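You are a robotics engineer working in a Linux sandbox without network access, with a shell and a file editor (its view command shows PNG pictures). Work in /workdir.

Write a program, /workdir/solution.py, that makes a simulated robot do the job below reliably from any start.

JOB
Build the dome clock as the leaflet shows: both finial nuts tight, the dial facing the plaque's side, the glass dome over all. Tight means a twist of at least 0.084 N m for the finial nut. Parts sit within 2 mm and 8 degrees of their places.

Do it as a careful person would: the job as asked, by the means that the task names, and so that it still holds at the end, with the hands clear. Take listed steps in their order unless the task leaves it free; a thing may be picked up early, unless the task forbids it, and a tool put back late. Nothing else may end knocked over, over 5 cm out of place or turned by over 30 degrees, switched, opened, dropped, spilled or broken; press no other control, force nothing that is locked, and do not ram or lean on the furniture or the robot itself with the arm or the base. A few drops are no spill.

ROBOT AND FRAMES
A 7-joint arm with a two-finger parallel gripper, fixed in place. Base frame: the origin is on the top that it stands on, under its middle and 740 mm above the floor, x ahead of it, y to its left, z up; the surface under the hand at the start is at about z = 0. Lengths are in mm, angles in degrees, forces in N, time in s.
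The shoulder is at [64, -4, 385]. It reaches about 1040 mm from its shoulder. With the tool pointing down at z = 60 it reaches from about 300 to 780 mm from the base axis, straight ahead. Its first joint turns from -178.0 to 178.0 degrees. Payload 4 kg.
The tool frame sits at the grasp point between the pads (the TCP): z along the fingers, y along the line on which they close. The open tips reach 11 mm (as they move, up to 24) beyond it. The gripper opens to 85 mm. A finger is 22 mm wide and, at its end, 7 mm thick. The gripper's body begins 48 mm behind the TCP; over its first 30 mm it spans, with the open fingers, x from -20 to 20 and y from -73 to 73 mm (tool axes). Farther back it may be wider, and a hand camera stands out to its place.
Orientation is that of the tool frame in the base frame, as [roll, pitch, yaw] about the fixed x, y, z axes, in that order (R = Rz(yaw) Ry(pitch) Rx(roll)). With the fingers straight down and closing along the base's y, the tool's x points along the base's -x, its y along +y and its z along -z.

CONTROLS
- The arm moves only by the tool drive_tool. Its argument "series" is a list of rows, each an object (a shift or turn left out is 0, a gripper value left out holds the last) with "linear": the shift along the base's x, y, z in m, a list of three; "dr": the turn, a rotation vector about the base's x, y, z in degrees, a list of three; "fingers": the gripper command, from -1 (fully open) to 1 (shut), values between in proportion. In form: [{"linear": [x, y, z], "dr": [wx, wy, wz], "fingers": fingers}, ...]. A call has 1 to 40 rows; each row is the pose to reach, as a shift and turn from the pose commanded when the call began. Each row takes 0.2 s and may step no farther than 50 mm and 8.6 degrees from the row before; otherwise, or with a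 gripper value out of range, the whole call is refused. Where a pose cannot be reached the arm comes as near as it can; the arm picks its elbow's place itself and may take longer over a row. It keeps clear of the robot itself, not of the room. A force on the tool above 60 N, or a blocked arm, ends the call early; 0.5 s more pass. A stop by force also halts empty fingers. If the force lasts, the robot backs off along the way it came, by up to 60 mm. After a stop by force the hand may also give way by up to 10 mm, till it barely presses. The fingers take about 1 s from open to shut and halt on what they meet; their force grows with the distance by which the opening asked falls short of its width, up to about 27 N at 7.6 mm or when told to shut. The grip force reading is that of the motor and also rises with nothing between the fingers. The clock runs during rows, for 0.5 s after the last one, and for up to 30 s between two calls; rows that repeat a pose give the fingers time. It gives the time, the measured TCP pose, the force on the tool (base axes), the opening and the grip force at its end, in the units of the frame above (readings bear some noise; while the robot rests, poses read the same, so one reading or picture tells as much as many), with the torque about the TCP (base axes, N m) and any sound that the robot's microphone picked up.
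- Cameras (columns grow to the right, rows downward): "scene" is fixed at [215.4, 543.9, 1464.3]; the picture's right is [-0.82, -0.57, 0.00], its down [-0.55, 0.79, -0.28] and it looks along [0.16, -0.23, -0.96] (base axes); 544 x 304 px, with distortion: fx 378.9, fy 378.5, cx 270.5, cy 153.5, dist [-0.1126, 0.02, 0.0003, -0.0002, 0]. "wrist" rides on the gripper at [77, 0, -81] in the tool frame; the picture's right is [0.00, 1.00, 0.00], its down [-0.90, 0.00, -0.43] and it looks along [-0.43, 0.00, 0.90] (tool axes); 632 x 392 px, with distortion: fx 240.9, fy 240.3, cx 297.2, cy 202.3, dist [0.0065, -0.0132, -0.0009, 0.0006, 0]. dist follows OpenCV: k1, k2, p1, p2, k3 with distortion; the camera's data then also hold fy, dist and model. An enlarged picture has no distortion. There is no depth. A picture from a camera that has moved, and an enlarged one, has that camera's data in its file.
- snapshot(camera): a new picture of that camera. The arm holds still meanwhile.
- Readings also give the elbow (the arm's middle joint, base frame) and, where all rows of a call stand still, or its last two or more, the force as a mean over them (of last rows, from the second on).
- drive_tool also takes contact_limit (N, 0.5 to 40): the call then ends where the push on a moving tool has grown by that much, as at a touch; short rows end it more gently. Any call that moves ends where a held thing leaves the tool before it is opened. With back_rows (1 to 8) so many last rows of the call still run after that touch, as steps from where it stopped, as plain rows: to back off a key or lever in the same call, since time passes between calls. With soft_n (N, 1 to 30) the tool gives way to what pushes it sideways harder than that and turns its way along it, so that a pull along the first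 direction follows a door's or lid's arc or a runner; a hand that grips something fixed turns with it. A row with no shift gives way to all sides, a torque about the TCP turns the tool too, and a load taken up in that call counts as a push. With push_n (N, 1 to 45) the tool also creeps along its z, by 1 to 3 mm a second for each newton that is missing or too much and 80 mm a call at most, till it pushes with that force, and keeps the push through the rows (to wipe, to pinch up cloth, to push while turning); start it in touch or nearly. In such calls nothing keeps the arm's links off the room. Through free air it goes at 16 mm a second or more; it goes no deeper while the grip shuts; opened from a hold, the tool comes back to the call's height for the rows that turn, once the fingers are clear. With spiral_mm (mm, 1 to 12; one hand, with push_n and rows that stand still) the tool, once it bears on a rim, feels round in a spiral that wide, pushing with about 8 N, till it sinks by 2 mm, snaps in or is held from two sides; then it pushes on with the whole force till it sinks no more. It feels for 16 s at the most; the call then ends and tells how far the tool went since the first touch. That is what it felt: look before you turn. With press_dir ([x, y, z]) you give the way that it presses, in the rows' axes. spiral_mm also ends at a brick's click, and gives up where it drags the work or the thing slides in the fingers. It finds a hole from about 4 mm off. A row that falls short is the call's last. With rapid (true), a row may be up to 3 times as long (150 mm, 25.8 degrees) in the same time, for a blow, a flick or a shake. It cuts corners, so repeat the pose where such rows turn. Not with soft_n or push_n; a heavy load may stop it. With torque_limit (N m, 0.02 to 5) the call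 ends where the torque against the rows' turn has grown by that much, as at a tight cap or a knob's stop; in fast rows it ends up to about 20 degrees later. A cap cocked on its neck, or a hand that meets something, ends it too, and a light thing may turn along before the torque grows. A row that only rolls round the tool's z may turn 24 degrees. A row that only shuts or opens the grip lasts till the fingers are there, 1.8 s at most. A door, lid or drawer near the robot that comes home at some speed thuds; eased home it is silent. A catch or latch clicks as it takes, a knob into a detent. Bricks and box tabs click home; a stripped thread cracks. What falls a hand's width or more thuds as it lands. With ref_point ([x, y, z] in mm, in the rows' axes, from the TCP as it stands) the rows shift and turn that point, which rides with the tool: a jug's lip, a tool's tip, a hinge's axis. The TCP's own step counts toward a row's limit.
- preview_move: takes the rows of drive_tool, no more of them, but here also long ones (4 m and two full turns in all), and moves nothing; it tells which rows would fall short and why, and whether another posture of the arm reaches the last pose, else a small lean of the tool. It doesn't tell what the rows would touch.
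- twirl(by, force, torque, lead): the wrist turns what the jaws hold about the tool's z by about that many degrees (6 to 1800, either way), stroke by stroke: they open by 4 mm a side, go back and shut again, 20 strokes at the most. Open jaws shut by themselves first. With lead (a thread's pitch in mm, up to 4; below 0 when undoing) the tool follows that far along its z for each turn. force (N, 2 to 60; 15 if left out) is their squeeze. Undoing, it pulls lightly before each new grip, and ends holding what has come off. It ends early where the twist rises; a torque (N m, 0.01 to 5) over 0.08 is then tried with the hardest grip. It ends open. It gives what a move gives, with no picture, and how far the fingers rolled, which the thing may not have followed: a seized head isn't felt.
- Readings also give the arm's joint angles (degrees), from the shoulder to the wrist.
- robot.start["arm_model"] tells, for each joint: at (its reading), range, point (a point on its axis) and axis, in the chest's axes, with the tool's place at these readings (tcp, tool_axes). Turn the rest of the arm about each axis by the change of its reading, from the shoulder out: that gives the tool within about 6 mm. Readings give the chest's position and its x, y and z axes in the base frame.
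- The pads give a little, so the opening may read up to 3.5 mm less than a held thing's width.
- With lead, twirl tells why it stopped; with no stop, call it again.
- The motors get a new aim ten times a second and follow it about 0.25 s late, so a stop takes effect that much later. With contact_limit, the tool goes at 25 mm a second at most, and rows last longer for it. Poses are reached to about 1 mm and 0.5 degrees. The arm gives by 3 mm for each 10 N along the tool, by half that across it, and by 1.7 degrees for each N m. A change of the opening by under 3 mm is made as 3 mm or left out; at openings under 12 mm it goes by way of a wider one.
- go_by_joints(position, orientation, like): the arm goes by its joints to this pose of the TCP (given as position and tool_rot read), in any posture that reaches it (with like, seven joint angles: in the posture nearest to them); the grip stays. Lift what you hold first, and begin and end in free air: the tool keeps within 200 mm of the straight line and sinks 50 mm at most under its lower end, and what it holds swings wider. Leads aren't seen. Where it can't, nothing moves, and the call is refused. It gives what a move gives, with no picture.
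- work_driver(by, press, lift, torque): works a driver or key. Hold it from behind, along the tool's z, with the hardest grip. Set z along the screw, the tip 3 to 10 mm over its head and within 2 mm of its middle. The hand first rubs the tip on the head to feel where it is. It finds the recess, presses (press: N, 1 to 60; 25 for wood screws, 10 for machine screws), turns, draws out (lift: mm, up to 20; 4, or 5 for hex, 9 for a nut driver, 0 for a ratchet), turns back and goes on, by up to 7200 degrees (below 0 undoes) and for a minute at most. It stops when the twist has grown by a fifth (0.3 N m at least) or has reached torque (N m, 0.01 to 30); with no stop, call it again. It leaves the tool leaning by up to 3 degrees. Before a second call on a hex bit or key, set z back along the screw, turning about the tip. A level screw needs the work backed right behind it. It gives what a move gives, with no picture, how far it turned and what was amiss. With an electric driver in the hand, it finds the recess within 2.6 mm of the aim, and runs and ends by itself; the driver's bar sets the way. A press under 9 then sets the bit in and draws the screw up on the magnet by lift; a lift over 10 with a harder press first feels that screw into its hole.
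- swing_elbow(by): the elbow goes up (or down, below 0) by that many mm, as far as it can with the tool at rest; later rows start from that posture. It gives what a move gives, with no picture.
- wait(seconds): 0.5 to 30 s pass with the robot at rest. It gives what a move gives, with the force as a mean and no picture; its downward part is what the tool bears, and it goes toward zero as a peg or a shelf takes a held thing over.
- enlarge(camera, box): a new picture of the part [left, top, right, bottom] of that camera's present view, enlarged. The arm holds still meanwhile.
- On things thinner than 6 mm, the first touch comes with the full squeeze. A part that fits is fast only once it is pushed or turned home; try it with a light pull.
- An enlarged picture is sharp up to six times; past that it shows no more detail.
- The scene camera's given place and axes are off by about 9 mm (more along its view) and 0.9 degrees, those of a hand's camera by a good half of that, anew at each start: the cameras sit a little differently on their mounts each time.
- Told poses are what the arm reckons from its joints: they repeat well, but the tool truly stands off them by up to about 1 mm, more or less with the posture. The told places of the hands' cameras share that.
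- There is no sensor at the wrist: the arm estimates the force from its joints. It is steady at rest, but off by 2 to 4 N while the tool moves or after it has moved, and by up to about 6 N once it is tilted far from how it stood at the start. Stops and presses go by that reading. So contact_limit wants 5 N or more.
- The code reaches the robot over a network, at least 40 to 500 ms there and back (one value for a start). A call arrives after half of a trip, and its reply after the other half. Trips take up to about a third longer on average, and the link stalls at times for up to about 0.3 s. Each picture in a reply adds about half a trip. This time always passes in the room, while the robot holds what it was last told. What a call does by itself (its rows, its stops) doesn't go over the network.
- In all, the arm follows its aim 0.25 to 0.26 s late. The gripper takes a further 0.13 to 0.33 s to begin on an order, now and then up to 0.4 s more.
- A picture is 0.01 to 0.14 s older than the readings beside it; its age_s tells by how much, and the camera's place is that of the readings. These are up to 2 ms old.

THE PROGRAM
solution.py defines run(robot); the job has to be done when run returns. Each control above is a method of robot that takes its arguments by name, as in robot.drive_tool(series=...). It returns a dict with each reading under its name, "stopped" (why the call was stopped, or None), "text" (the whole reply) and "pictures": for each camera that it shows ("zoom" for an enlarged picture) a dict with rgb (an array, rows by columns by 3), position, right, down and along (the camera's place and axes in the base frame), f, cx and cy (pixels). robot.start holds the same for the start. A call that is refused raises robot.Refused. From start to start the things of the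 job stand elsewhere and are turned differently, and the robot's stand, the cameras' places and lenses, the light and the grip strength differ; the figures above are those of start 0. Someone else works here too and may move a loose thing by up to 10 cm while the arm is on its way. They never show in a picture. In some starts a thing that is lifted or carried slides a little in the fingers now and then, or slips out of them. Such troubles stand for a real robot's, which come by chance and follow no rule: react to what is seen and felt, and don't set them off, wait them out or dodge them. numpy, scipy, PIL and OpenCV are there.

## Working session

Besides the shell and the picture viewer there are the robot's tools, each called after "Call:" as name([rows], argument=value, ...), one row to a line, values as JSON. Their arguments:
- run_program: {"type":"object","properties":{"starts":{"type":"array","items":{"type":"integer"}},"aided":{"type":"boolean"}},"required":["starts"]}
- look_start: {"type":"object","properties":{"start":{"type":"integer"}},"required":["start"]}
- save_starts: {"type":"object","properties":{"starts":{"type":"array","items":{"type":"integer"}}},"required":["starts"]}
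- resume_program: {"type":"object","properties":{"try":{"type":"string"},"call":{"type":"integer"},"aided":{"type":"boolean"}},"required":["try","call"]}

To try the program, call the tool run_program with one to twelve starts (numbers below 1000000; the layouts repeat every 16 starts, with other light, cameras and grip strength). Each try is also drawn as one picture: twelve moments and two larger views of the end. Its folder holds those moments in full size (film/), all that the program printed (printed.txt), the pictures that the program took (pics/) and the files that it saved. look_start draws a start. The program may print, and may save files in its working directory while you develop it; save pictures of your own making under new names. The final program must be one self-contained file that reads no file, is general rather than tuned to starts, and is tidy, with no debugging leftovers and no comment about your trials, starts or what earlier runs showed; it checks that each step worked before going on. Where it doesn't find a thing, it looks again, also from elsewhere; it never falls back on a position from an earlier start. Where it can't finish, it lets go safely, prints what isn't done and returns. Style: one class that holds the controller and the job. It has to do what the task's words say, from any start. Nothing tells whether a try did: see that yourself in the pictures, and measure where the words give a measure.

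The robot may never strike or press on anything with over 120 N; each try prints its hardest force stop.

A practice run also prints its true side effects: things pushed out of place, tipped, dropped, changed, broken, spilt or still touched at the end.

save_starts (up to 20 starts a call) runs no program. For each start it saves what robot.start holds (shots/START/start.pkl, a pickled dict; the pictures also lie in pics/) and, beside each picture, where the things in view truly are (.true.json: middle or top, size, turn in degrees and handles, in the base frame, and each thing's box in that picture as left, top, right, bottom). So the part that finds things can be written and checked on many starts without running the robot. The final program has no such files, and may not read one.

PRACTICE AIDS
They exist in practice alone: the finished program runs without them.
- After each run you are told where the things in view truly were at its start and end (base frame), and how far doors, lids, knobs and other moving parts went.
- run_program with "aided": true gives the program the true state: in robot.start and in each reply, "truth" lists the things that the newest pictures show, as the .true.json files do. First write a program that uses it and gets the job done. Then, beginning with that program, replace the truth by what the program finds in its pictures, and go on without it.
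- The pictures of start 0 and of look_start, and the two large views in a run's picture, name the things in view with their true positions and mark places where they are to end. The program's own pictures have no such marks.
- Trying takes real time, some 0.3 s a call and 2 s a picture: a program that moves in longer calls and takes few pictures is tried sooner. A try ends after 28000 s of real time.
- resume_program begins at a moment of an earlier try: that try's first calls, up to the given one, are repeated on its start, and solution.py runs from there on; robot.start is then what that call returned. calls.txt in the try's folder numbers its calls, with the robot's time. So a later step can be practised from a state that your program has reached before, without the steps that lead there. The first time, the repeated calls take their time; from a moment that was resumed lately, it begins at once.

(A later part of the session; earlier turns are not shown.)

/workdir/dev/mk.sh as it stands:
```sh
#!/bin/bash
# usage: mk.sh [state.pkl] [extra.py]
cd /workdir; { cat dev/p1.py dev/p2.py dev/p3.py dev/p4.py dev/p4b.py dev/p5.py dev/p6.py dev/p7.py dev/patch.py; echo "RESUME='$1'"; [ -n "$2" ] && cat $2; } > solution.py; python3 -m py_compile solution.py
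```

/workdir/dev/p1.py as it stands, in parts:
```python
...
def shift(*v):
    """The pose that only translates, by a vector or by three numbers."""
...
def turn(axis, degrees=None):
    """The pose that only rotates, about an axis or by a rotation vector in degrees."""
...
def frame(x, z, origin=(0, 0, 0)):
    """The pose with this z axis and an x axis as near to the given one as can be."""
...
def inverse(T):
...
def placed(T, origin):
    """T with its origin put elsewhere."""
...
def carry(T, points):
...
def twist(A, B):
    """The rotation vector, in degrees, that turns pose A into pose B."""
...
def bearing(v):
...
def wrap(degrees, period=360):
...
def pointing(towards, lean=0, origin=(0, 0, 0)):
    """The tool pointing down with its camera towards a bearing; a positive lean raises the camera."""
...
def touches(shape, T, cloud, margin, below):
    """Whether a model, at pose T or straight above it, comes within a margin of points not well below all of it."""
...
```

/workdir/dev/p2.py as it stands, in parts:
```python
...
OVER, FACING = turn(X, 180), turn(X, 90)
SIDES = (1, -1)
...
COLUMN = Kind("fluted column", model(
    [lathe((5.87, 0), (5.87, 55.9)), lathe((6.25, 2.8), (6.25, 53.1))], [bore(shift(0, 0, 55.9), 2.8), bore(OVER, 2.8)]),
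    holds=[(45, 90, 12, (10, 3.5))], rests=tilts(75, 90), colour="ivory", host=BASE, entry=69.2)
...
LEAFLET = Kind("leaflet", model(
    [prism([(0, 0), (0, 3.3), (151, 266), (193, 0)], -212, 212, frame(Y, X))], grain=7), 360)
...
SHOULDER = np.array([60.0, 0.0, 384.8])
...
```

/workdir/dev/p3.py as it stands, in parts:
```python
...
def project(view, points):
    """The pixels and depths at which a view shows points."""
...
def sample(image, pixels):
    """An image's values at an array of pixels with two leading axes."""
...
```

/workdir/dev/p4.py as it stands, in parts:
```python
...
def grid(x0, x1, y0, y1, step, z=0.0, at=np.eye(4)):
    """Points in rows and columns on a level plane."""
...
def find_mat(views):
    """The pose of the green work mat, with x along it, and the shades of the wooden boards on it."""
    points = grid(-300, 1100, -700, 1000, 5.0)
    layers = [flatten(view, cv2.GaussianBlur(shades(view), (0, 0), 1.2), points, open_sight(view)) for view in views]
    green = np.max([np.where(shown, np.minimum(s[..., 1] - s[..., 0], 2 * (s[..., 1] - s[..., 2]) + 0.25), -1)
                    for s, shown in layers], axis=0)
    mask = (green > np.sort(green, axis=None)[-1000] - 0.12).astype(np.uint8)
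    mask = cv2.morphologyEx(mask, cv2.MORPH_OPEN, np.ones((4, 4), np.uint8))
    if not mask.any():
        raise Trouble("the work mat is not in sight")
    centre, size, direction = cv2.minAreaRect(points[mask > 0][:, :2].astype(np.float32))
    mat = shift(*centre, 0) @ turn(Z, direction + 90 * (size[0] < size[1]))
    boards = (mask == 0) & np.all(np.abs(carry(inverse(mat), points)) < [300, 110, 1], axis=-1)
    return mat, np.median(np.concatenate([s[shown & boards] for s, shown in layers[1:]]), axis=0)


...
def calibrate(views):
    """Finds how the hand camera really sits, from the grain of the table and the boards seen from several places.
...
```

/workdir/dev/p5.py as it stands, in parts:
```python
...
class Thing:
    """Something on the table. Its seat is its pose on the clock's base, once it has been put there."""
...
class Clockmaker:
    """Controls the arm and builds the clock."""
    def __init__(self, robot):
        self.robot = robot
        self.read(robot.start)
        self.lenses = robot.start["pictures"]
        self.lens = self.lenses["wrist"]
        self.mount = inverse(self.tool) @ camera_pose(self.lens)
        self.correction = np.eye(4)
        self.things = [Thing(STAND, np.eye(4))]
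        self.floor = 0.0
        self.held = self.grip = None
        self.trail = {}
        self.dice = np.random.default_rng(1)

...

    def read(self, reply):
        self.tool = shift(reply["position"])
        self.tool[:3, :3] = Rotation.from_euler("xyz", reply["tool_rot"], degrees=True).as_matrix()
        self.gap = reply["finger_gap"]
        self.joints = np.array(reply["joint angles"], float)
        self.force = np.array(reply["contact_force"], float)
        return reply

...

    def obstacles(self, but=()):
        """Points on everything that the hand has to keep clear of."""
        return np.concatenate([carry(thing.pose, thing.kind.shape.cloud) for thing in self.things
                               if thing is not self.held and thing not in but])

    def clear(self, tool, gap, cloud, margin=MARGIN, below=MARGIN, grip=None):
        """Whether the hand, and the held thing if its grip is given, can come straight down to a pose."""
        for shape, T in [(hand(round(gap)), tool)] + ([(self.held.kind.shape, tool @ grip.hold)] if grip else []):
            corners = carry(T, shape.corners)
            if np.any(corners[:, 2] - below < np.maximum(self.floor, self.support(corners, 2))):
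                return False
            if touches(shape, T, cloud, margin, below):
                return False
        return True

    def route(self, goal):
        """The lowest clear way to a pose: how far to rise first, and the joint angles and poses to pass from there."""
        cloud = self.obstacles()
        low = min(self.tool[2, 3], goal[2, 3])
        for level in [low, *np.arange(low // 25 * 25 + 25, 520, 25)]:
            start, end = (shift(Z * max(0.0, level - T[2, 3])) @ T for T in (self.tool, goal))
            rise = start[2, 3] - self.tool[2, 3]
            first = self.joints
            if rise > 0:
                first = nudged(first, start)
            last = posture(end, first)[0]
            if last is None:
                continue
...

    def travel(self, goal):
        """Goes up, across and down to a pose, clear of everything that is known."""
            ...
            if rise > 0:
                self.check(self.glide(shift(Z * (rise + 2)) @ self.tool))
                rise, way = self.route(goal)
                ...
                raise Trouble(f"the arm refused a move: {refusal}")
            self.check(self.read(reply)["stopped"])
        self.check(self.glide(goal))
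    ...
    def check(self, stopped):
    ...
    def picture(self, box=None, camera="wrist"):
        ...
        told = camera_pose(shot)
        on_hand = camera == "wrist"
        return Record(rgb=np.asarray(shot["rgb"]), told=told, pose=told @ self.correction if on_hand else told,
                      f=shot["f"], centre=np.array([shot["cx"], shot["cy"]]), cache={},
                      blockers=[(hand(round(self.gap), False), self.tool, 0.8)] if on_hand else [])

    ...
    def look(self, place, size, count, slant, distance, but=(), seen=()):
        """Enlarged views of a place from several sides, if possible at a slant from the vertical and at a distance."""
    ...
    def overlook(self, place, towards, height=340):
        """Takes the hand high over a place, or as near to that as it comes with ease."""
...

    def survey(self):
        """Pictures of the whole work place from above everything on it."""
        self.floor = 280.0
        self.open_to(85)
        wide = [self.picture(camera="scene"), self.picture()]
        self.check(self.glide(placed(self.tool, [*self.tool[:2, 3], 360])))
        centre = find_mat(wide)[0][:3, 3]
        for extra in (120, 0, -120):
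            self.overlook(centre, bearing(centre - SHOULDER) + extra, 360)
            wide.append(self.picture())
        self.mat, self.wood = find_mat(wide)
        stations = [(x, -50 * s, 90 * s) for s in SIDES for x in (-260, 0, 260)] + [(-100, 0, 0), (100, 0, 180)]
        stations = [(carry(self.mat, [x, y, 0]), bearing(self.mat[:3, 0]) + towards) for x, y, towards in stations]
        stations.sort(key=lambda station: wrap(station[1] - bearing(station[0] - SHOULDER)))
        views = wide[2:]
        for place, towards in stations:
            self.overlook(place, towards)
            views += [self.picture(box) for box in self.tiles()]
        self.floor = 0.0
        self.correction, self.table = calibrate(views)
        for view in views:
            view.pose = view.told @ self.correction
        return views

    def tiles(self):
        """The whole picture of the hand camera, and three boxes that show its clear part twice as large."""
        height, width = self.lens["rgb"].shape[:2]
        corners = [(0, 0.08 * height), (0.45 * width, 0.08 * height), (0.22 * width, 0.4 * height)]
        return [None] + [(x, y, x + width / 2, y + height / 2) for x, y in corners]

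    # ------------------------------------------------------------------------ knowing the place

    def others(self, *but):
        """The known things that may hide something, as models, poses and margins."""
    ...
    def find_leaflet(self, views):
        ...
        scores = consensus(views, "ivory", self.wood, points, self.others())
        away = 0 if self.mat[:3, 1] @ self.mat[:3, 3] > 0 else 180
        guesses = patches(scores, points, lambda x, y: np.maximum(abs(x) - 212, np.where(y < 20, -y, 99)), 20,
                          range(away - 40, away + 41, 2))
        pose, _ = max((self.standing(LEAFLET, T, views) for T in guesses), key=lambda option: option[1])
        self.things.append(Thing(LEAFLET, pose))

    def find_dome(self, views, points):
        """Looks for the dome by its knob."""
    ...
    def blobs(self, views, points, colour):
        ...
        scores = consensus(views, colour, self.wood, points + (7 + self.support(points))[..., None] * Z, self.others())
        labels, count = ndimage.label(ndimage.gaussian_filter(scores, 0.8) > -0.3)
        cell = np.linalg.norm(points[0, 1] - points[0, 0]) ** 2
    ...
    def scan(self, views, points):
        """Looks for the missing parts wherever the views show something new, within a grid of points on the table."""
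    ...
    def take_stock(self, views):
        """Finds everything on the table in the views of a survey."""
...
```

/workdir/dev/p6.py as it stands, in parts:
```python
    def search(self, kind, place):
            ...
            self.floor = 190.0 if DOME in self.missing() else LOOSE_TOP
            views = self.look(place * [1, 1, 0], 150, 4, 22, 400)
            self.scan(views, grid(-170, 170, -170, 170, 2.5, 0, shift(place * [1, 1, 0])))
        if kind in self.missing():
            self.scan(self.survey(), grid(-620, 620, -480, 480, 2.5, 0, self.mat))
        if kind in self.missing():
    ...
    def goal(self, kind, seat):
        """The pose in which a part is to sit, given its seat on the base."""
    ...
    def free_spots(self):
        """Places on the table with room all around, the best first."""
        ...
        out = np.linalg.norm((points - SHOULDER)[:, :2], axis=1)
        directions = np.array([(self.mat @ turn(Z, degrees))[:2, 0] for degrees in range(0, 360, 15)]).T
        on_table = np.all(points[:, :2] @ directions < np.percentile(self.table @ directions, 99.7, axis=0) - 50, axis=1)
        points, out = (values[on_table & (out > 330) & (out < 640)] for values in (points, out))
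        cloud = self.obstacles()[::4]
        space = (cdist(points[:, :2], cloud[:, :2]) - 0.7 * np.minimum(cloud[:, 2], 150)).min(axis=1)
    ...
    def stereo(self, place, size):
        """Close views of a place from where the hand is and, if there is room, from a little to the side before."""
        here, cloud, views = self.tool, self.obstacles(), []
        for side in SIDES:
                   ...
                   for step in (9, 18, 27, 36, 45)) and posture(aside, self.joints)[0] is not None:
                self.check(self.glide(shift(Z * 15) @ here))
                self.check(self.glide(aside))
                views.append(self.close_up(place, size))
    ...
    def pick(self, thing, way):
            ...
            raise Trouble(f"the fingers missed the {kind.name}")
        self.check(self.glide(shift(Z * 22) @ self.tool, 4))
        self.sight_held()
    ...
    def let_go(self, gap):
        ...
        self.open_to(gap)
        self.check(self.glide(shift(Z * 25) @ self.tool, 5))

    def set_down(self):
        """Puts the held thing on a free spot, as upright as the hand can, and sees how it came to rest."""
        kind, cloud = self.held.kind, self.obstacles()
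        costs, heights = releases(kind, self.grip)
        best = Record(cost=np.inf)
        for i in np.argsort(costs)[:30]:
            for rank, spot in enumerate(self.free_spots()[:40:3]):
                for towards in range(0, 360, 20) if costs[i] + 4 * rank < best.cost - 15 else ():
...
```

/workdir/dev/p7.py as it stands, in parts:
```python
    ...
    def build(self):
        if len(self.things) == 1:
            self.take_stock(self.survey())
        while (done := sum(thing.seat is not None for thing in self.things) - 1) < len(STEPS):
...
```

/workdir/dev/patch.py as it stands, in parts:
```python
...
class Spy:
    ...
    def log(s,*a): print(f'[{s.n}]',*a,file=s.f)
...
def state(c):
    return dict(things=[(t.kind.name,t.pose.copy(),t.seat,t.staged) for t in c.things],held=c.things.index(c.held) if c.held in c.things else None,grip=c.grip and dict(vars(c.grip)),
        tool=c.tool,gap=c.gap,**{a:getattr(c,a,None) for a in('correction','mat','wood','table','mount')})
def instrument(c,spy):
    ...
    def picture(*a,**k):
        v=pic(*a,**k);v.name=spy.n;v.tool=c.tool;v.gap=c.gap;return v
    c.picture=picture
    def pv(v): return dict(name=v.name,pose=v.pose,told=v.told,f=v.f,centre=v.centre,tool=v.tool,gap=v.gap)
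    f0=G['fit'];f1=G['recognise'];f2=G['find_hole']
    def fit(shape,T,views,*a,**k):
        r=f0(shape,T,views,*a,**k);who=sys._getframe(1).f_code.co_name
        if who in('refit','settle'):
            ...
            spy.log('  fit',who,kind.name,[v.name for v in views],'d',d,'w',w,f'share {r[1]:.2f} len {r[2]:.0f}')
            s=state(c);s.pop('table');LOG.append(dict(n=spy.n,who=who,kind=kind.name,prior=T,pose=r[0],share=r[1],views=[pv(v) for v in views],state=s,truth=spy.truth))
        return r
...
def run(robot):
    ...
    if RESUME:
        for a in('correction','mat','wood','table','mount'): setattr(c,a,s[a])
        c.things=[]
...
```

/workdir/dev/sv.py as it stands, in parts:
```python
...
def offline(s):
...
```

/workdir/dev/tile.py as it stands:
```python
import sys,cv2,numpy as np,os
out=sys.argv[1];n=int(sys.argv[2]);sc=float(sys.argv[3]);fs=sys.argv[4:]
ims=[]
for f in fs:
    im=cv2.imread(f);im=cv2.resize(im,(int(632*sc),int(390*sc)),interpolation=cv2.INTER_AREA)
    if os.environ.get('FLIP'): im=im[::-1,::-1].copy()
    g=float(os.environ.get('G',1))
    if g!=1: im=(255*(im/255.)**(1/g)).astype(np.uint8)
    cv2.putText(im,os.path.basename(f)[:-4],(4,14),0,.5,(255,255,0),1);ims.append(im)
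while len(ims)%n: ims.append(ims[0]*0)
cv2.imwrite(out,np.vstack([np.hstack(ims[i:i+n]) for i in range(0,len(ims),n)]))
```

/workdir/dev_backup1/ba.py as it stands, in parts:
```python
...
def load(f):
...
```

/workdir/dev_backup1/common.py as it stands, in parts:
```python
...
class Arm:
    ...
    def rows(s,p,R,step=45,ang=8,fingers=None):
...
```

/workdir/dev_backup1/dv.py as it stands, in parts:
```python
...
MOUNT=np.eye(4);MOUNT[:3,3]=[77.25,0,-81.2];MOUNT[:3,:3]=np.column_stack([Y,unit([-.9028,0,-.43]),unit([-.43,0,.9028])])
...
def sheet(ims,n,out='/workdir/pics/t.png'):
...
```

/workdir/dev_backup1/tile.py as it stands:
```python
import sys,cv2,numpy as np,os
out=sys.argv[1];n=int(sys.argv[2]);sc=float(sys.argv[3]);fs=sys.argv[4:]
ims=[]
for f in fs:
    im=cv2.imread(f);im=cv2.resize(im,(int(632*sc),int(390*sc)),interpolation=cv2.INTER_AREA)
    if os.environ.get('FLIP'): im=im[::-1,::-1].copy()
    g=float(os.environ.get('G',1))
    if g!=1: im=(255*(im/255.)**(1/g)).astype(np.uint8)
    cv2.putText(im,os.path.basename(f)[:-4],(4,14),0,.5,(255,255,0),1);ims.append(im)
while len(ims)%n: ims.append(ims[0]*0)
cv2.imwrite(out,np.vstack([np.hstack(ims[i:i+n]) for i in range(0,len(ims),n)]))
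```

```bash
cd /workdir && cat > dev/t24.py <<'E'
exec(open('/workdir/dev/sv.py').read())
L=pickle.load(open(sys.argv[1]+'/fits.pkl','rb'));seen=set()
for e in L:
    if e['who']=='settle' and e['n'] not in seen:
        seen.add(e['n']);v=e['views'][0];M=e['state']['mount'];T=v['told']@inverse(M)
        D=inverse(v['tool'])@T;h=inverse(T)@e['pose']
        print(e['n'],e['kind'][-6:],'cam-tool',D[:3,3],twist(np.eye(4),D),'hold',h[:3,3],twist(OVER@turn(Z,180),h)[1].round(1),f"{e['share']:.2f}")
E
OMP_NUM_THREADS=1 python3 dev/t24.py runs/017_start0 | head -40; sed -n '/^\[890\]/p' runs/017_start0/log.txt | sed -n 2p; python3 dev/tile.py pics/t.png 3 0.6 runs/017_start0/pics/{895,899,900,909,916,919,924,928,938}_zoom.png
```

```text
218 rd cup cam-tool [-0.35  0.52 -0.04] [ 0.01  0.04 -0.05] hold [ 0.11 -0.03 28.12] -0.1 0.78
222 rd cup cam-tool [ 0.24  0.41 -0.06] [-0.09  0.03 -0.01] hold [-0.1  -0.07 28.35] -0.4 0.74
225 rd cup cam-tool [-0.05  0.86 -0.18] [-0.08  0.02 -0.01] hold [-0.09 -0.06 28.29] -0.4 0.74
246 arrier cam-tool [ 0.13  0.38 -0.02] [-0.07 -0.02 -0.01] hold [ 0.18 -0.36 61.51] 0.1 0.64
250 arrier cam-tool [-0.13  0.35  0.01] [-0.05 -0.01 -0.02] hold [ 0.17 -0.21 61.4 ] -0.1 0.65
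253 arrier cam-tool [-0.05  0.5  -0.07] [-0.07 -0.   -0.02] hold [ 0.29 -0.2  61.49] 0.4 0.62
275 m ball cam-tool [-0.18  0.7   0.02] [-0.03  0.02 -0.04] hold [ 0.38 -0.09 26.67] -0.0 0.85
344 m ball cam-tool [-0.36  0.1   0.17] [-0.04  0.01 -0.05] hold [-5.55 -0.04 27.51] 5.0 0.79
348 m ball cam-tool [-0.23  0.73 -0.36] [-0.06 -0.06 -0.06] hold [-5.6  -0.05 27.49] 5.1 0.66
351 m ball cam-tool [-0.37  0.27 -0.03] [-0.06 -0.08 -0.03] hold [-5.62 -0.04 25.71] 5.1 0.73
371 m ball cam-tool [-0.06 -0.01  0.27] [ 0.07 -0.03 -0.03] hold [-0.16  0.01 27.59] 0.0 0.85
436 m ball cam-tool [0.03 0.31 0.34] [ 0.02  0.04 -0.08] hold [ 6.51  0.01 27.31] -4.9 0.82
441 m ball cam-tool [-0.6   0.65 -0.37] [ 0.01 -0.04 -0.04] hold [ 6.74 -0.87 27.69] -4.9 0.12
444 m ball cam-tool [-0.37  0.69 -0.54] [-0.02 -0.05 -0.  ] hold [ 6.1  -0.   26.69] -4.9 0.76
465 m ball cam-tool [-0.54  0.6   0.15] [ 0.02 -0.04 -0.01] hold [ 0.7   0.06 27.27] 0.0 0.86
535 m ball cam-tool [-0.06  0.83 -0.02] [-0.09 -0.01 -0.05] hold [-3.43  0.06 19.55] -94.9 0.67
604 m ball cam-tool [0.08 0.52 0.05] [-0.1   0.01 -0.04] hold [-14.3   -0.04  24.58] -69.9 0.79
674 m ball cam-tool [-0.6   0.28  0.07] [ 0.03 -0.08 -0.05] hold [-5.6  -0.01 27.18] 5.4 0.78
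678 m ball cam-tool [-0.44  0.38 -0.31] [-0.01 -0.06 -0.05] hold [-5.61 -0.01 27.16] 5.4 0.80
681 m ball cam-tool [-0.51  0.23 -0.28] [-0.02 -0.04 -0.05] hold [-5.5  -0.02 27.02] 5.3 0.81
702 m ball cam-tool [-0.17  0.44  0.16] [ 0.01 -0.04  0.01] hold [-0.79 -0.04 27.35] -9.7 0.90
772 m ball cam-tool [-0.43  0.68  0.11] [-0.07 -0.09 -0.05] hold [ 4.55  0.02 29.  ] 0.3 0.83
777 m ball cam-tool [-0.6   0.57 -0.15] [-0.   -0.01 -0.03] hold [ 4.55  0.06 28.99] 0.2 0.87
780 m ball cam-tool [-0.47  0.75 -0.16] [-0.02 -0.02 -0.04] hold [ 4.55  0.04 29.01] 0.2 0.76
802 plinth cam-tool [-0.63  0.36  0.05] [ 0.06 -0.04 -0.05] hold [-2.84 -0.01 26.45] -0.6 0.75
807 plinth cam-tool [ 0.06  0.55 -0.05] [-0.03 -0.04  0.01] hold [-3.11 -0.04 26.79] -0.7 0.72
810 plinth cam-tool [-0.05  0.74 -0.33] [-0.04 -0.03 -0.01] hold [-3.14 -0.02 26.83] -0.8 0.71
831 plinth cam-tool [-0.01  0.83 -0.03] [-0.08 -0.04  0.02] hold [ 3.29  0.02 25.97] -0.4 0.70
835 plinth cam-tool [ 0.1   0.57 -0.47] [-0.   -0.03 -0.07] hold [ 3.1   0.06 26.24] -0.5 0.74
838 plinth cam-tool [ 0.    0.75 -0.27] [-0.02 -0.03 -0.05] hold [ 3.19  0.05 26.11] -0.5 0.73
860 column cam-tool [-0.15  0.8  -0.11] [-0.07 -0.05 -0.04] hold [-0.13 -0.24 59.19] -0.3 0.45
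864 column cam-tool [ 0.01  0.42 -0.32] [-0.07 -0.04 -0.06] hold [-0.27 -0.21 59.43] -0.1 0.57
867 column cam-tool [ 0.1   0.63 -0.  ] [-0.01 -0.03 -0.07] hold [-0.2  -0.17 59.36] -0.1 0.55
888 column cam-tool [-0.24  0.47  0.19] [-0.07 -0.   -0.07] hold [ 0.02 -0.14 59.4 ] -0.2 0.44
[890]    TEXT clock: 1721.5 | position: [553.0, 187.3, 175.3] | tool_rot: [-179.9, 0.2, -44.8] | contact_force: [-0.7, -0.8, 1.4] | wrist_torque: [0.23, -0.25, -0.05] | finger_gap: 0.0 | gripper_force: 21.7 | joint angles: [20.9, 43.4, 0.6, 87.4, -0.9, 49.2, -64.6] | elbow: [332.1, 97.8, 689.9] | chest position: [0.0, -0.1, 384.8] | chest axes: [[1.0, 0.0, 0.0], [0.0, 1.0, 0.0], [0.0, 0.0, 1.0]] | heard: thud | stopped: the held thing left the tool; the commanded pose is now the measured one
```

View /workdir/pics/t.png

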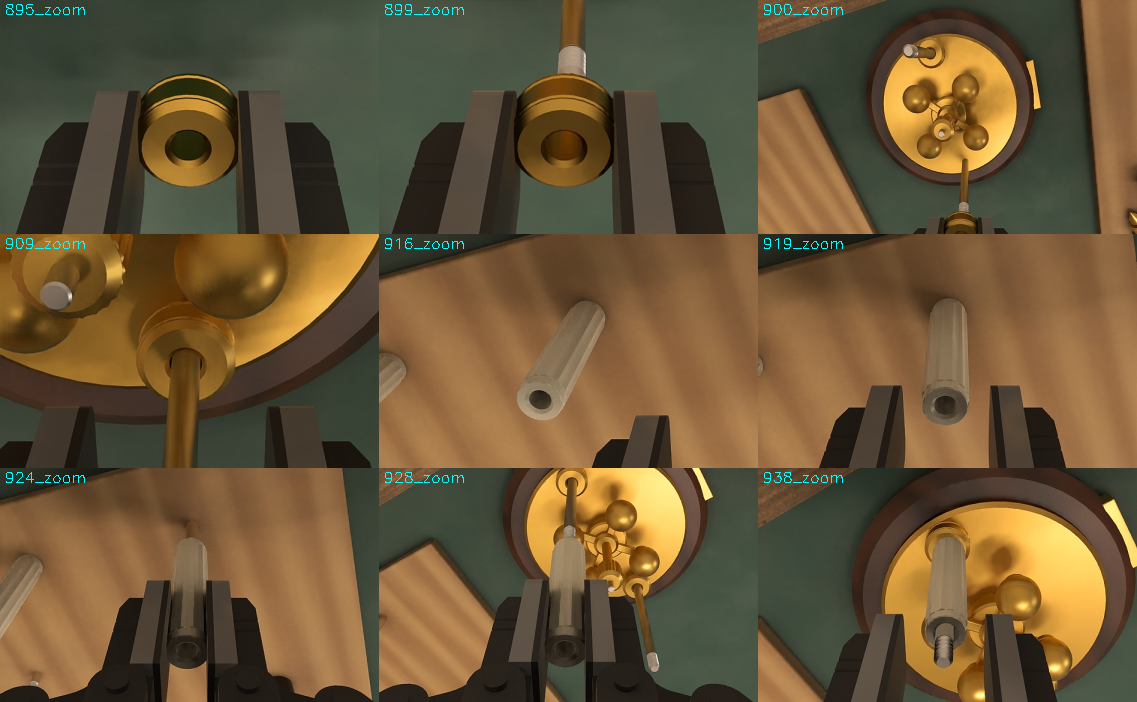

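```bash
cd /workdir && cat > dev/t25.py <<'E'
exec(open('/workdir/dev/sv.py').read())
class R: pass
for s in range(8):
    r=R();r.start=pickle.load(open(f'/workdir/shots/{s}/start.pkl','rb'));c=Clockmaker(r);print(s,c.mount[:3,3],twist(MOUNT,c.mount))
L=pickle.load(open('runs/017_start0/fits.pkl','rb'));V={v['name']:v for e in L for v in e['views']}
print(L[0]['state']['mount'][:3,3],L[0]['state']['correction'][:3,3])
A=np.array([np.r_[(inverse(v['tool'])@v['told'])[:3,3],twist(MOUNT,inverse(v['tool'])@v['told']),v['gap']] for v in V.values()])
for m in (A[:,6]>80,A[:,6]<40): print(m.sum(),A[m].mean(0),A[m].std(0))
ks=sorted(V)
for a,b in zip(ks,ks[1:]):
    if b==a+1 and 220<a<460: print(a,(V[b]['told']-V[a]['told'])[:3,3],end=' ')
E
OMP_NUM_THREADS=1 python3 dev/t25.py
```

```text
0 [ 77.1   -0.36 -81.2 ] [ 0.01 -0.   -0.06]
1 [ 76.86   0.36 -81.14] [-0.05 -0.05 -0.06]
2 [ 76.8   -0.47 -81.2 ] [-0.11 -0.04 -0.06]
3 [ 77.   -0.2 -81.1] [-0.07 -0.03 -0.  ]
4 [ 76.9   0.3 -81.1] [-0.09 -0.    0.02]
5 [ 73.67   0.   -73.83] [ 0.05  0.03 -0.12]
6 [ 77.2   -0.43 -81.  ] [-0.06  0.02  0.02]
7 [ 77.   -0.1 -81. ] [-0.02 -0.08 -0.08]
[ 77.1   -0.36 -81.2 ] [ 4.23  1.27 -4.02]
99 [ 76.91   0.02 -81.27  -0.02  -0.01  -0.09  85.07] [0.23 0.23 0.16 0.05 0.04 0.03 0.09]
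93 [ 76.95   0.08 -81.27  -0.01  -0.03  -0.09  19.87] [0.25 0.2  0.2  0.04 0.03 0.02 5.33]
222 [0. 0. 0.] 225 [0.  0.1 0. ] 250 [0.  0.  0.1] 253 [0. 0. 0.] 348 [0.1 0.  0.1] 351 [ 0.   0.  -0.1] 441 [0.1 0.1 0.1] 444 [0.  0.  0.1] 
```

```bash
cd /workdir && cat > dev/x1.py <<'E'
def main(c):
    r=c.robot
    def cam():
        return c.picture([300,190,340,215]).told@inverse(c.mount)
    c.travel(pointing(10,0,[450,250,250]));T0=cam();aim=np.eye(4);print('after travel',(T0-pointing(10,0,[450,250,250]))[:3,3],twist(pointing(10,0,[450,250,250]),T0))
    tot=np.zeros(6)
    def go(tag,*rows):
        nonlocal tot
        r.drive_tool(series=[{'linear':[v/1000 for v in x[:3]],'dr':list(x[3:])} for x in list(rows)+[rows[-1]]*2]);tot=tot+rows[-1];T=cam()
        print(tag,'err',(T-T0)[:3,3]-tot[:3],twist(T0,T)-tot[3:])
    for i in range(4): go('lat+down',(.3,0,-3,0,0,0))
    for i in range(4): go('rot+down',(0,0,-3,.2,0,0))
    for i in range(4): go('lat',(0,.3,0,0,0,0))
    for i in range(3): go('dither',(0,0,0,0,0,1.5),(0,.3,0,0,.2,0))
    for i in range(2): go('slow down',*[(0.03*k,0,-.7*k,0,0,0) for k in range(1,11)])
    for i in range(2): go('slow rot',*[(0,0,-1.2*k,0.03*k,0,0) for k in range(1,11)])
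    for i in range(2): go('up',*[(0,0,25*k,0,0,0) for k in range(1,3)])
    for i in range(2): go('down',*[(0,0,-25*k,0,0,0) for k in range(1,3)])
    for i in range(2): go('side',*[(0,25*k,0,0,0,0) for k in range(1,3)])
    for i in range(2): go('turn',*[(0,0,0,0,0,6*k) for k in range(1,4)])
    for i in range(3): go('dither',(0,0,0,0,0,1.5),(0,0,0,0,0,0))
E
dev/mk.sh "" dev/x1.py
```

```text
(no output)
```

Call:
run_program(starts=[0], aided=true)

```text
start 0: the program ran to its end; ended at 66 s after 65 calls; force stops 0; side effects: none; picture: runs/018_start0/film.png
truly, at the start (base frame, mm): dome clock base middle [486.0, 109.0, 50.0], turned -45.0 degrees; guard cup middle [626.0, 142.0, 7.0], turned 10.0 degrees; pendulum carrier middle [629.0, 357.0, 38.0], turned 113.0 degrees; pendulum ball middle [706.0, 404.0, 8.0], turned -39.0 degrees; pendulum ball middle [370.0, 238.0, 8.0], turned 60.0 degrees; pendulum ball middle [523.0, 470.0, 8.0], turned 22.0 degrees; pendulum ball middle [471.0, 386.0, 8.0], turned 162.0 degrees; column plinth middle [440.0, 239.0, 5.0], turned 80.0 degrees; fluted column middle [668.0, 272.0, 37.0], turned -135.0 degrees; column plinth middle [407.0, 194.0, 5.0], turned 137.0 degrees; fluted column middle [615.0, 219.0, 37.0], turned -135.0 degrees; clock platform middle [295.0, 51.0, 25.0], turned -135.0 degrees; dome clock movement middle [300.0, 298.0, 27.0], turned -152.0 degrees; dial crest middle [307.0, -22.0, 27.0], turned -135.0 degrees; glass dome middle [304.0, -209.0, 89.0], turned -170.0 degrees; finial nut middle [453.0, -45.0, 7.0], turned -30.0 degrees
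truly, at the end (base frame, mm): dome clock base middle [486.0, 109.0, 50.0], turned -45.0 degrees; guard cup middle [626.0, 142.0, 7.0], turned 10.0 degrees; pendulum carrier middle [629.0, 357.0, 38.0], turned 113.0 degrees; pendulum ball middle [370.0, 238.0, 8.0], turned 60.0 degrees; pendulum ball middle [523.0, 470.0, 8.0], turned 22.0 degrees; pendulum ball middle [471.0, 386.0, 8.0], turned 162.0 degrees; column plinth middle [440.0, 239.0, 5.0], turned 80.0 degrees; fluted column middle [668.0, 272.0, 37.0], turned -135.0 degrees; column plinth middle [407.0, 194.0, 5.0], turned 137.0 degrees; fluted column middle [615.0, 219.0, 37.0], turned -135.0 degrees; clock platform middle [295.0, 51.0, 25.0], turned -135.0 degrees; dome clock movement middle [300.0, 298.0, 27.0], turned -152.0 degrees; dial crest middle [307.0, -22.0, 27.0], turned -135.0 degrees; glass dome middle [304.0, -209.0, 89.0], turned -170.0 degrees; finial nut middle [298.0, 112.0, 16.0], turned -17.0 degrees; pendulum parts board middle [576.0, 301.0, 13.0], turned -135.0 degrees
after travel [ 0.02 -0.7  -0.68] [-0.15  0.14  0.34]
lat+down err [-0.55  0.17  0.43] [ 0.02  0.03 -0.03]
lat+down err [-0.39  0.02  0.49] [ 0.02 -0.01  0.  ]
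lat+down err [-0.8  -0.03  0.59] [ 0.03 -0.   -0.03]
lat+down err [-0.5  -0.75  0.59] [ 0.01 -0.01 -0.03]
rot+down err [-0.25 -1.04  0.42] [ 0.12 -0.46 -0.  ]
rot+down err [-0.76  0.18 -0.01] [ 0.35 -0.17 -0.02]
rot+down err [-0.56  0.05  0.4 ] [ 0.14 -0.17 -0.  ]
rot+down err [-0.27  0.37  0.3 ] [-0.06 -0.17 -0.02]
lat err [-0.26  0.07  0.29] [-0.06 -0.17 -0.02]
lat err [-0.26 -0.22  0.29] [-0.05 -0.17 -0.02]
lat err [-0.26 -0.52  0.29] [-0.05 -0.17 -0.02]
lat err [-0.26 -0.82  0.29] [-0.05 -0.17 -0.02]
dither err [-0.4  -0.84  0.31] [ 0.33 -0.14 -0.05]
dither err [-0.18 -0.21  0.31] [ 0.31 -0.35 -0.01]
dither err [ 0.09 -0.32  0.29] [ 0.01 -0.16  0.05]
slow down err [-0.6  -0.41  0.58] [ 0.01 -0.17  0.03]
slow down err [-0.39 -0.01  0.37] [ 0.01 -0.18  0.03]
slow rot err [-0.46  0.09  0.53] [0.15 0.09 0.05]
slow rot err [-0.4  -0.1   0.33] [ 0.11 -0.31  0.02]
up err [-0.39  0.13  0.61] [ 0.13 -0.32  0.03]
up err [-0.37 -0.21  0.61] [ 0.13 -0.32  0.06]
down err [-0.69 -0.4   0.52] [ 0.12 -0.32  0.04]
down err [-0.49 -0.51  0.53] [ 0.12 -0.32  0.04]
side err [-0.53 -0.24  0.27] [ 0.1  -0.29  0.04]
side err [-0.63 -0.43  0.37] [ 0.1  -0.29  0.03]
turn err [-0.39 -0.25  0.11] [ 0.06 -0.17  0.09]
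turn err [ 0.08 -0.76  0.3 ] [0.02 0.49 0.05]
dither err [ 0.01 -0.5   0.55] [0.04 0.45 0.04]
dither err [-0.07 -0.38  0.71] [0.05 0.43 0.04]
dither err [ 0.06 -0.45  0.58] [0.07 0.41 0.04]
calls 65 cpu 1
```

```bash
cd /workdir && cat > dev/t26.py <<'E'
exec(open('/workdir/dev/sv.py').read())
ims=[]
for s in range(16,32):
    c,d=offline(s);M=c.mat
    if M[:3,1]@M[:3,3]<0: M=M@turn(Z,180)
    P=carry(inverse(M),np.c_[c.table,0*c.table[:,0]]);T={}
    for f in glob.glob(f'/workdir/shots/{s%16}/pics/*.true.json'):
        for t in json.load(open(f))['things']: T[(t['name'],tuple(t['centre']))]=t
    Q=np.array([carry(inverse(M),t['centre']) for t in T.values()])
    print(s,'robot',carry(inverse(M),[60,0,0])[:2].round(),'table',np.percentile(P[:,:2],[.3,99.7],axis=0).T.ravel().round(),'parts',Q[:,0].min().round(),Q[:,0].max().round(),Q[:,1].min().round(),Q[:,1].max().round(),len(P))
    v=d.wide[0];pts=grid(-900,900,-700,700,6,0,M);im=sample(v.rgb,project(v,pts)[0])[::-1,:,::-1].copy()
    for p in P[::5]: cv2.circle(im,(int((p[0]+900)/6),int((700-p[1])/6)),0,(255,0,255))
    ims.append(im)
sheet(ims,4)
E
OMP_NUM_THREADS=1 python3 dev/t26.py
```

```text
16 robot [ 361. -159.] table [-664.  570. -383.  264.] parts -382.0 336.0 -200.0 161.0 2698
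17 robot [ 408. -108.] table [-673.  512. -383.  225.] parts -363.0 323.0 -210.0 117.0 1034
18 robot [ 355. -247.] table [-640.  575. -400.  232.] parts -354.0 363.0 -186.0 136.0 1587
19 robot [ 407. -214.] table [-609.  558. -381.  285.] parts -397.0 344.0 -308.0 139.0 5284
20 robot [ 357. -259.] table [-647.  564. -361.  268.] parts -354.0 360.0 -212.0 131.0 3015
21 robot [ 359. -217.] table [-622.  550. -395.  259.] parts -308.0 369.0 -192.0 170.0 3323
22 robot [ 398. -251.] table [-591.  556. -383.  276.] parts -385.0 374.0 -232.0 146.0 3882
23 robot [ 355. -152.] table [-643.  553. -378.  286.] parts -365.0 348.0 -256.0 192.0 3637
24 robot [ 247. -256.] table [-677.  544. -382.  302.] parts -353.0 349.0 -212.0 186.0 4129
25 robot [ 421. -164.] table [-661.  536. -394.  256.] parts -337.0 366.0 -256.0 147.0 3883
26 robot [-450. -305.] table [-641.  554. -389.  223.] parts -421.0 345.0 -232.0 115.0 3644
27 robot [ 416. -150.] table [-633.  549. -381.  252.] parts -352.0 372.0 -175.0 161.0 2394
28 robot [ 405. -245.] table [-631.  569. -388.  240.] parts -349.0 365.0 -211.0 153.0 4291
29 robot [-455. -213.] table [-609.  540. -395.  211.] parts -344.0 309.0 -256.0 245.0 1694
30 robot [ 407. -258.] table [-581.  550. -389.  267.] parts -331.0 367.0 -189.0 158.0 2647
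31 robot [ 313. -253.] table [-645.  562. -371.  328.] parts -307.0 349.0 -170.0 156.0 2840
```

View /workdir/pics/t.png

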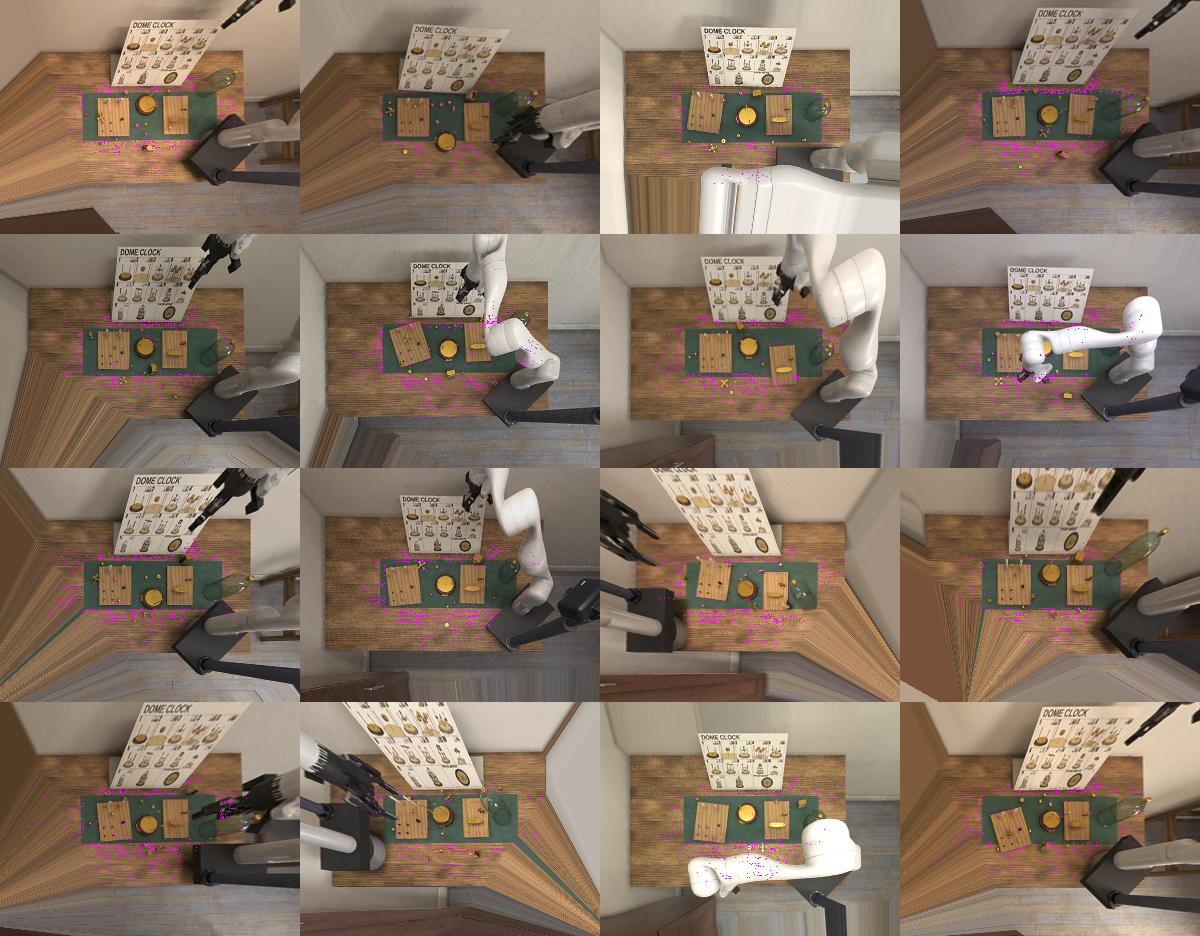

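```bash
cd /workdir && python3 - <<'E'
def sub(f,a,b,n=1):
    s=open(f).read(); assert a in s,(f,a); open(f,'w').write(s.replace(a,b,n))
f='dev/p5.py'
s=open(f).read()
i=s.index('    def read(');j=s.index('    def obstacles(')
s=s[:i]+'''    def read(self, reply, aim=None):
        """Takes in a reply. The aim is the pose that the arm is now told to hold, if it got there."""
        self.tool = shift(reply["position"])
        self.tool[:3, :3] = Rotation.from_euler("xyz", reply["tool_rot"], degrees=True).as_matrix()
        self.gap = reply["finger_gap"]
        self.joints = np.array(reply["joint angles"], float)
        self.force = np.array(reply["contact_force"], float)
        stopped = reply.get("stopped")
        if aim is not None and not stopped and np.linalg.norm(aim[:3, 3] - self.tool[:3, 3]) > 5:
            stopped = "it fell short"
        self.aim = self.tool if stopped or aim is None else aim
        return stopped

    def glide(self, goal, step=25.0, **options):
        """Moves the tool along a straight line. Returns why it was stopped, if it was."""
        way, rotation = goal[:3, 3] - self.aim[:3, 3], twist(self.aim, goal)
        count = min(38, int(max(np.linalg.norm(way) / step, np.linalg.norm(rotation) / 6)) + 1)
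        shares = np.minimum(np.arange(1, count + 3) / count, 1)
        rows = [{"linear": (way * s / 1000).tolist(), "dr": (rotation * s).tolist()} for s in shares]
        return self.read(self.robot.drive_tool(series=rows, **options), goal)

    def rise(self, height, step=25.0):
        self.check(self.glide(shift(Z * height) @ self.aim, step))

    def open_to(self, gap):
        if abs(gap - self.gap) > 1.5:
            self.read(self.robot.drive_tool(series=[{"fingers": float(np.clip(1 - gap / 42.5, -1, 1))}]), self.aim)

'''+s[j:]
open(f,'w').write(s)
sub(f,'''            if touches(shape, T, cloud, margin, below):''','''            if not self.over_table(corners, 100).all() or touches(shape, T, cloud, margin, below):''')
sub(f,'''    def clear(self,''','''    def over_table(self, points, margin):
        """Which points lie over the known part of the table, grown by a margin, and short of the wall behind it."""
        local = carry(inverse(self.mat), points)[..., :2]
        return np.all((local > self.table[0] - margin) & (local < self.table[1] + margin), axis=-1) & (local[..., 1] < self.wall)

    def clear(self,''')
sub(f,'''        self.correction = np.eye(4)
''','''        self.correction = self.mat = np.eye(4)
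        self.table, self.wall = np.array([-np.inf, np.inf]), np.inf
''')
sub(f,'''        low = min(self.tool[2, 3], goal[2, 3])''','''        low = min(self.aim[2, 3], goal[2, 3])''')
sub(f,'''for T in (self.tool, goal))
            rise = start[2, 3] - self.tool[2, 3]''','''for T in (self.aim, goal))
            rise = start[2, 3] - self.aim[2, 3]''')
sub(f,'''                self.check(self.glide(shift(Z * (rise + 2)) @ self.tool))''','''                self.rise(rise + 1)''')
sub(f,'''            self.check(self.read(reply)["stopped"])''','''            self.check(self.read(reply, tool))''')
sub(f,'''        on_hand = camera == "wrist"
''','''        on_hand = camera == "wrist"
        if on_hand and self.correction is not self.mat:
            self.tool = told @ inverse(self.mount)
''')
sub(f,'''        if on_hand and self.correction is not self.mat:
            self.tool = told @ inverse(self.mount)
''','''        if on_hand:
            self.mounts.append(inverse(self.tool) @ told)
            self.tool = told @ inverse(self.mount)
''')
sub(f,'''        self.correction = self.mat = np.eye(4)
''','''        self.mounts = []
        self.correction = self.mat = np.eye(4)
''')
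s=open(f).read()
i=s.index('    def survey(');j=s.index('    def tiles(')
s=s[:i]+'''    def survey(self):
        """Pictures of the whole work place from above everything on it."""
        stations = [(x, -50 * s, 90 * s) for s in SIDES for x in (-260, 0, 260)] + [(-100, 0, 0), (100, 0, 180)]
        stations = [(carry(self.mat, [x, y, 0]), bearing(self.mat[:3, 0]) + towards) for x, y, towards in stations]
        stations.sort(key=lambda station: wrap(station[1] - bearing(station[0] - SHOULDER)))
        views = []
        for place, towards in stations:
            self.overlook(place, towards)
            views += [self.picture(box) for box in self.tiles()]
        return views

    def get_bearings(self):
        """Finds the work mat, surveys the table and calibrates the hand camera. Returns the views of the survey."""
        self.floor = 280.0
        self.open_to(85)
        wide = [self.picture(camera="scene"), self.picture()]
        self.rise(360 - self.aim[2, 3])
        centre = find_mat(wide)[0][:3, 3]
        for extra in (120, 0, -120):
            self.overlook(centre, bearing(centre - SHOULDER) + extra, 360)
            wide.append(self.picture())
        self.mat, self.wood = find_mat(wide)
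        views = wide[2:] + self.survey()
        self.floor = 0.0
        mount = np.mean(self.mounts[:4] + self.mounts[4::4], axis=0)
        self.mount = frame(mount[:3, 0], mount[:3, 2], mount[:3, 3])
        self.correction, spots = calibrate(views)
        self.table = np.percentile((spots - self.mat[:2, 3]) @ self.mat[:2, :2], [0.3, 99.7], axis=0)
        for view in views:
            view.pose = view.told @ self.correction
        return views

'''+s[j:]
open(f,'w').write(s)
sub(f,'''        away = 0 if self.mat[:3, 1] @ self.mat[:3, 3] > 0 else 180
''','')
sub(f,'''                          range(away - 40, away + 41, 2))''','''                          range(-40, 41, 2))''')
sub(f,'''        self.things.append(Thing(LEAFLET, pose))
''','''        self.things.append(Thing(LEAFLET, pose))
        self.wall = carry(inverse(self.mat) @ pose, LEAFLET.shape.corners)[:, 1].max()
''')
sub('dev/p4.py','''    boards = (mask == 0)''','''    mat = mat @ turn(Z, 180 * (mat[:3, 1] @ mat[:3, 3] < 0))
    boards = (mask == 0)''')
sub('dev/p4.py','with x along it, and the shades','with x along it and y away from the robot, and the shades')
sub(f,'''        labels, count = ndimage.label(''','''        scores[~self.over_table(points, 15)] = -1
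        labels, count = ndimage.label(''')
f='dev/p6.py'
sub(f,'''views = self.look(place * [1, 1, 0], 150, 4, 22, 400)''','''views = self.look(place * [1, 1, 0], 150, 4, 22, 400, but=self.things)''')
sub(f,'''            self.scan(self.survey(), grid(''','''            self.floor = 280.0
            self.scan(self.survey(), grid(''')
sub(f,'''        directions = np.array([(self.mat @ turn(Z, degrees))[:2, 0] for degrees in range(0, 360, 15)]).T
        on_table = np.all(points[:, :2] @ directions < np.percentile(self.table @ directions, 99.7, axis=0) - 50, axis=1)
        points, out = (values[on_table & (out > 330) & (out < 640)] for values in (points, out))
''','''        points, out = (values[self.over_table(points, -70) & (out > 330) & (out < 640)] for values in (points, out))
''')
sub(f,'here, cloud, views = self.tool,','here, cloud, views = self.aim,')
sub(f,'''                self.check(self.glide(shift(Z * 15) @ here))
                self.check(self.glide(aside))''','''                self.rise(15)
                self.check(self.glide(aside))''')
sub(f,'''self.check(self.glide(shift(Z * 22) @ self.tool, 4))''','self.rise(22, 4)')
sub(f,'''self.check(self.glide(shift(Z * 25) @ self.tool, 5))''','self.rise(25, 5)')
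sub(f,'''        kind, cloud = self.held.kind, self.obstacles()
        costs,''','''        kind, cloud, spots = self.held.kind, self.obstacles(), self.free_spots()[:40:3]
        costs,''')
sub(f,'enumerate(self.free_spots()[:40:3])','enumerate(spots)')
sub('dev/p7.py','self.take_stock(self.survey())','self.take_stock(self.get_bearings())')
f='dev/patch.py'
sub(f,"for a in('correction','mat','wood','table','mount')})","for a in('correction','mat','wood','table','mount','wall','aim','trail')})")
sub(f,"for a in('correction','mat','wood','table','mount'): setattr(c,a,s[a])","for a in('correction','mat','wood','table','mount','wall','aim'): setattr(c,a,s[a])")
sub(f,"'trail')})","'floor')})")
sub(f,"    def pv(v): return dict(name=v.name,","""    PNG={}
    def pv(v):
        if v.name not in PNG: PNG[v.name]=cv2.imencode('.png',v.rgb)[1]
        return dict(png=PNG[v.name],name=v.name,""")
sub(f,"v.tool=c.tool;v.gap=c.gap;return v","""v.tool=c.tool;v.gap=c.gap
        if c.held: spy.log('  off aim',(c.tool-c.aim)[:3,3],twist(c.aim,c.tool))
        return v""")
sub(f,"s.pop('table');","",3)
E
cat > dev/conv.py <<'E'
exec(open('/workdir/dev/sv.py').read())
s=pickle.load(open('runs/017_start0/state_888.pkl','rb'));M=s['mat'];M=M@turn(Z,180*(M[:3,1]@M[:3,3]<0));s['mat']=M
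s['table']=np.percentile((s['table']-M[:2,3])@M[:2,:2],[.3,99.7],axis=0);L=[T for n,T,_,_ in s['things'] if n=='leaflet'][0]
s['wall']=carry(inverse(M)@L,LEAFLET.shape.corners)[:,1].max();s['aim']=s['tool'];s['mount']=shift(76.93,.05,-81.27)@placed(s['mount'],[0,0,0]);print(s['wall'],s['table'])
s['things']=[t for i,t in enumerate(s['things']) if i!=s['held']];s['held']=None;s['grip']=None
s['aim']=pointing(135.2,0,[553,187.3,175.3])
pickle.dump(s,open('dev/st_890.pkl','wb'))
E
python3 dev/conv.py; cat > dev/x2.py <<'E'
def main(c):
    c.aim=c.tool;c.trail[COLUMN]=np.array([552.5,187,143.]);c.build()
E
dev/mk.sh /workdir/dev/st_890.pkl dev/x2.py; sed -n 888,891p runs/017_start0/calls.txt
```

```text
369.15546824131 [[-653.26 -391.39]
 [ 567.04  270.3 ]]
888 1715.1 s enlarge
889 1718.6 s drive_tool
890 1721.5 s go_by_joints
891 1723.5 s drive_tool
```

Call:
resume_program(try="017_start0", call=890, aided=true)

```text
start 0: the program ran to its end; ended at 2220 s after 292 calls; force stops 0; side effects: dc finial0 is still touched; picture: runs/019_start0/film.png
truly, at the start (base frame, mm): dome clock base middle [486.0, 109.0, 50.0], turned -45.0 degrees; guard cup middle [626.0, 142.0, 7.0], turned 10.0 degrees; pendulum carrier middle [629.0, 357.0, 38.0], turned 113.0 degrees; pendulum ball middle [706.0, 404.0, 8.0], turned -39.0 degrees; pendulum ball middle [370.0, 238.0, 8.0], turned 60.0 degrees; pendulum ball middle [523.0, 470.0, 8.0], turned 22.0 degrees; pendulum ball middle [471.0, 386.0, 8.0], turned 162.0 degrees; column plinth middle [440.0, 239.0, 5.0], turned 80.0 degrees; fluted column middle [668.0, 272.0, 37.0], turned -135.0 degrees; column plinth middle [407.0, 194.0, 5.0], turned 137.0 degrees; fluted column middle [615.0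, 219.0, 37.0], turned -135.0 degrees; clock platform middle [295.0, 51.0, 25.0], turned -135.0 degrees; dome clock movement middle [300.0, 298.0, 27.0], turned -152.0 degrees; dial crest middle [307.0, -22.0, 27.0], turned -135.0 degrees; glass dome middle [304.0, -209.0, 89.0], turned -170.0 degrees; finial nut middle [453.0, -45.0, 7.0], turned -30.0 degrees
truly, at the end (base frame, mm): dome clock base middle [486.0, 109.0, 50.0], turned -45.0 degrees; guard cup middle [486.0, 110.0, 27.0], turned 38.0 degrees; pendulum carrier middle [487.0, 110.0, 54.0], turned 131.0 degrees; pendulum ball middle [485.0, 88.0, 44.0], turned 180.0 degrees; pendulum ball middle [464.0, 112.0, 44.0], turned 43.0 degrees; column plinth middle [459.0, 137.0, 25.0], turned 57.0 degrees; fluted column middle [459.0, 137.0, 58.0], turned -138.0 degrees; column plinth middle [514.0, 82.0, 25.0], turned 32.0 degrees; fluted column middle [513.0, 82.0, 58.0], turned -152.0 degrees; clock platform middle [486.0, 109.0, 91.0], turned 135.0 degrees; dome clock movement middle [300.0, 298.0, 27.0], turned -152.0 degrees; dial crest middle [307.0, -22.0, 27.0], turned -135.0 degrees; glass dome middle [304.0, -209.0, 89.0], turned -170.0 degrees; finial nut middle [514.0, 82.0, 107.0], turned -62.0 degrees; finial nut middle [298.0, 112.0, 16.0], turned -17.0 degrees; leaflet middle [635.0, -41.0, 133.0], turned -135.0 degrees
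calls 1182 cpu 38
```

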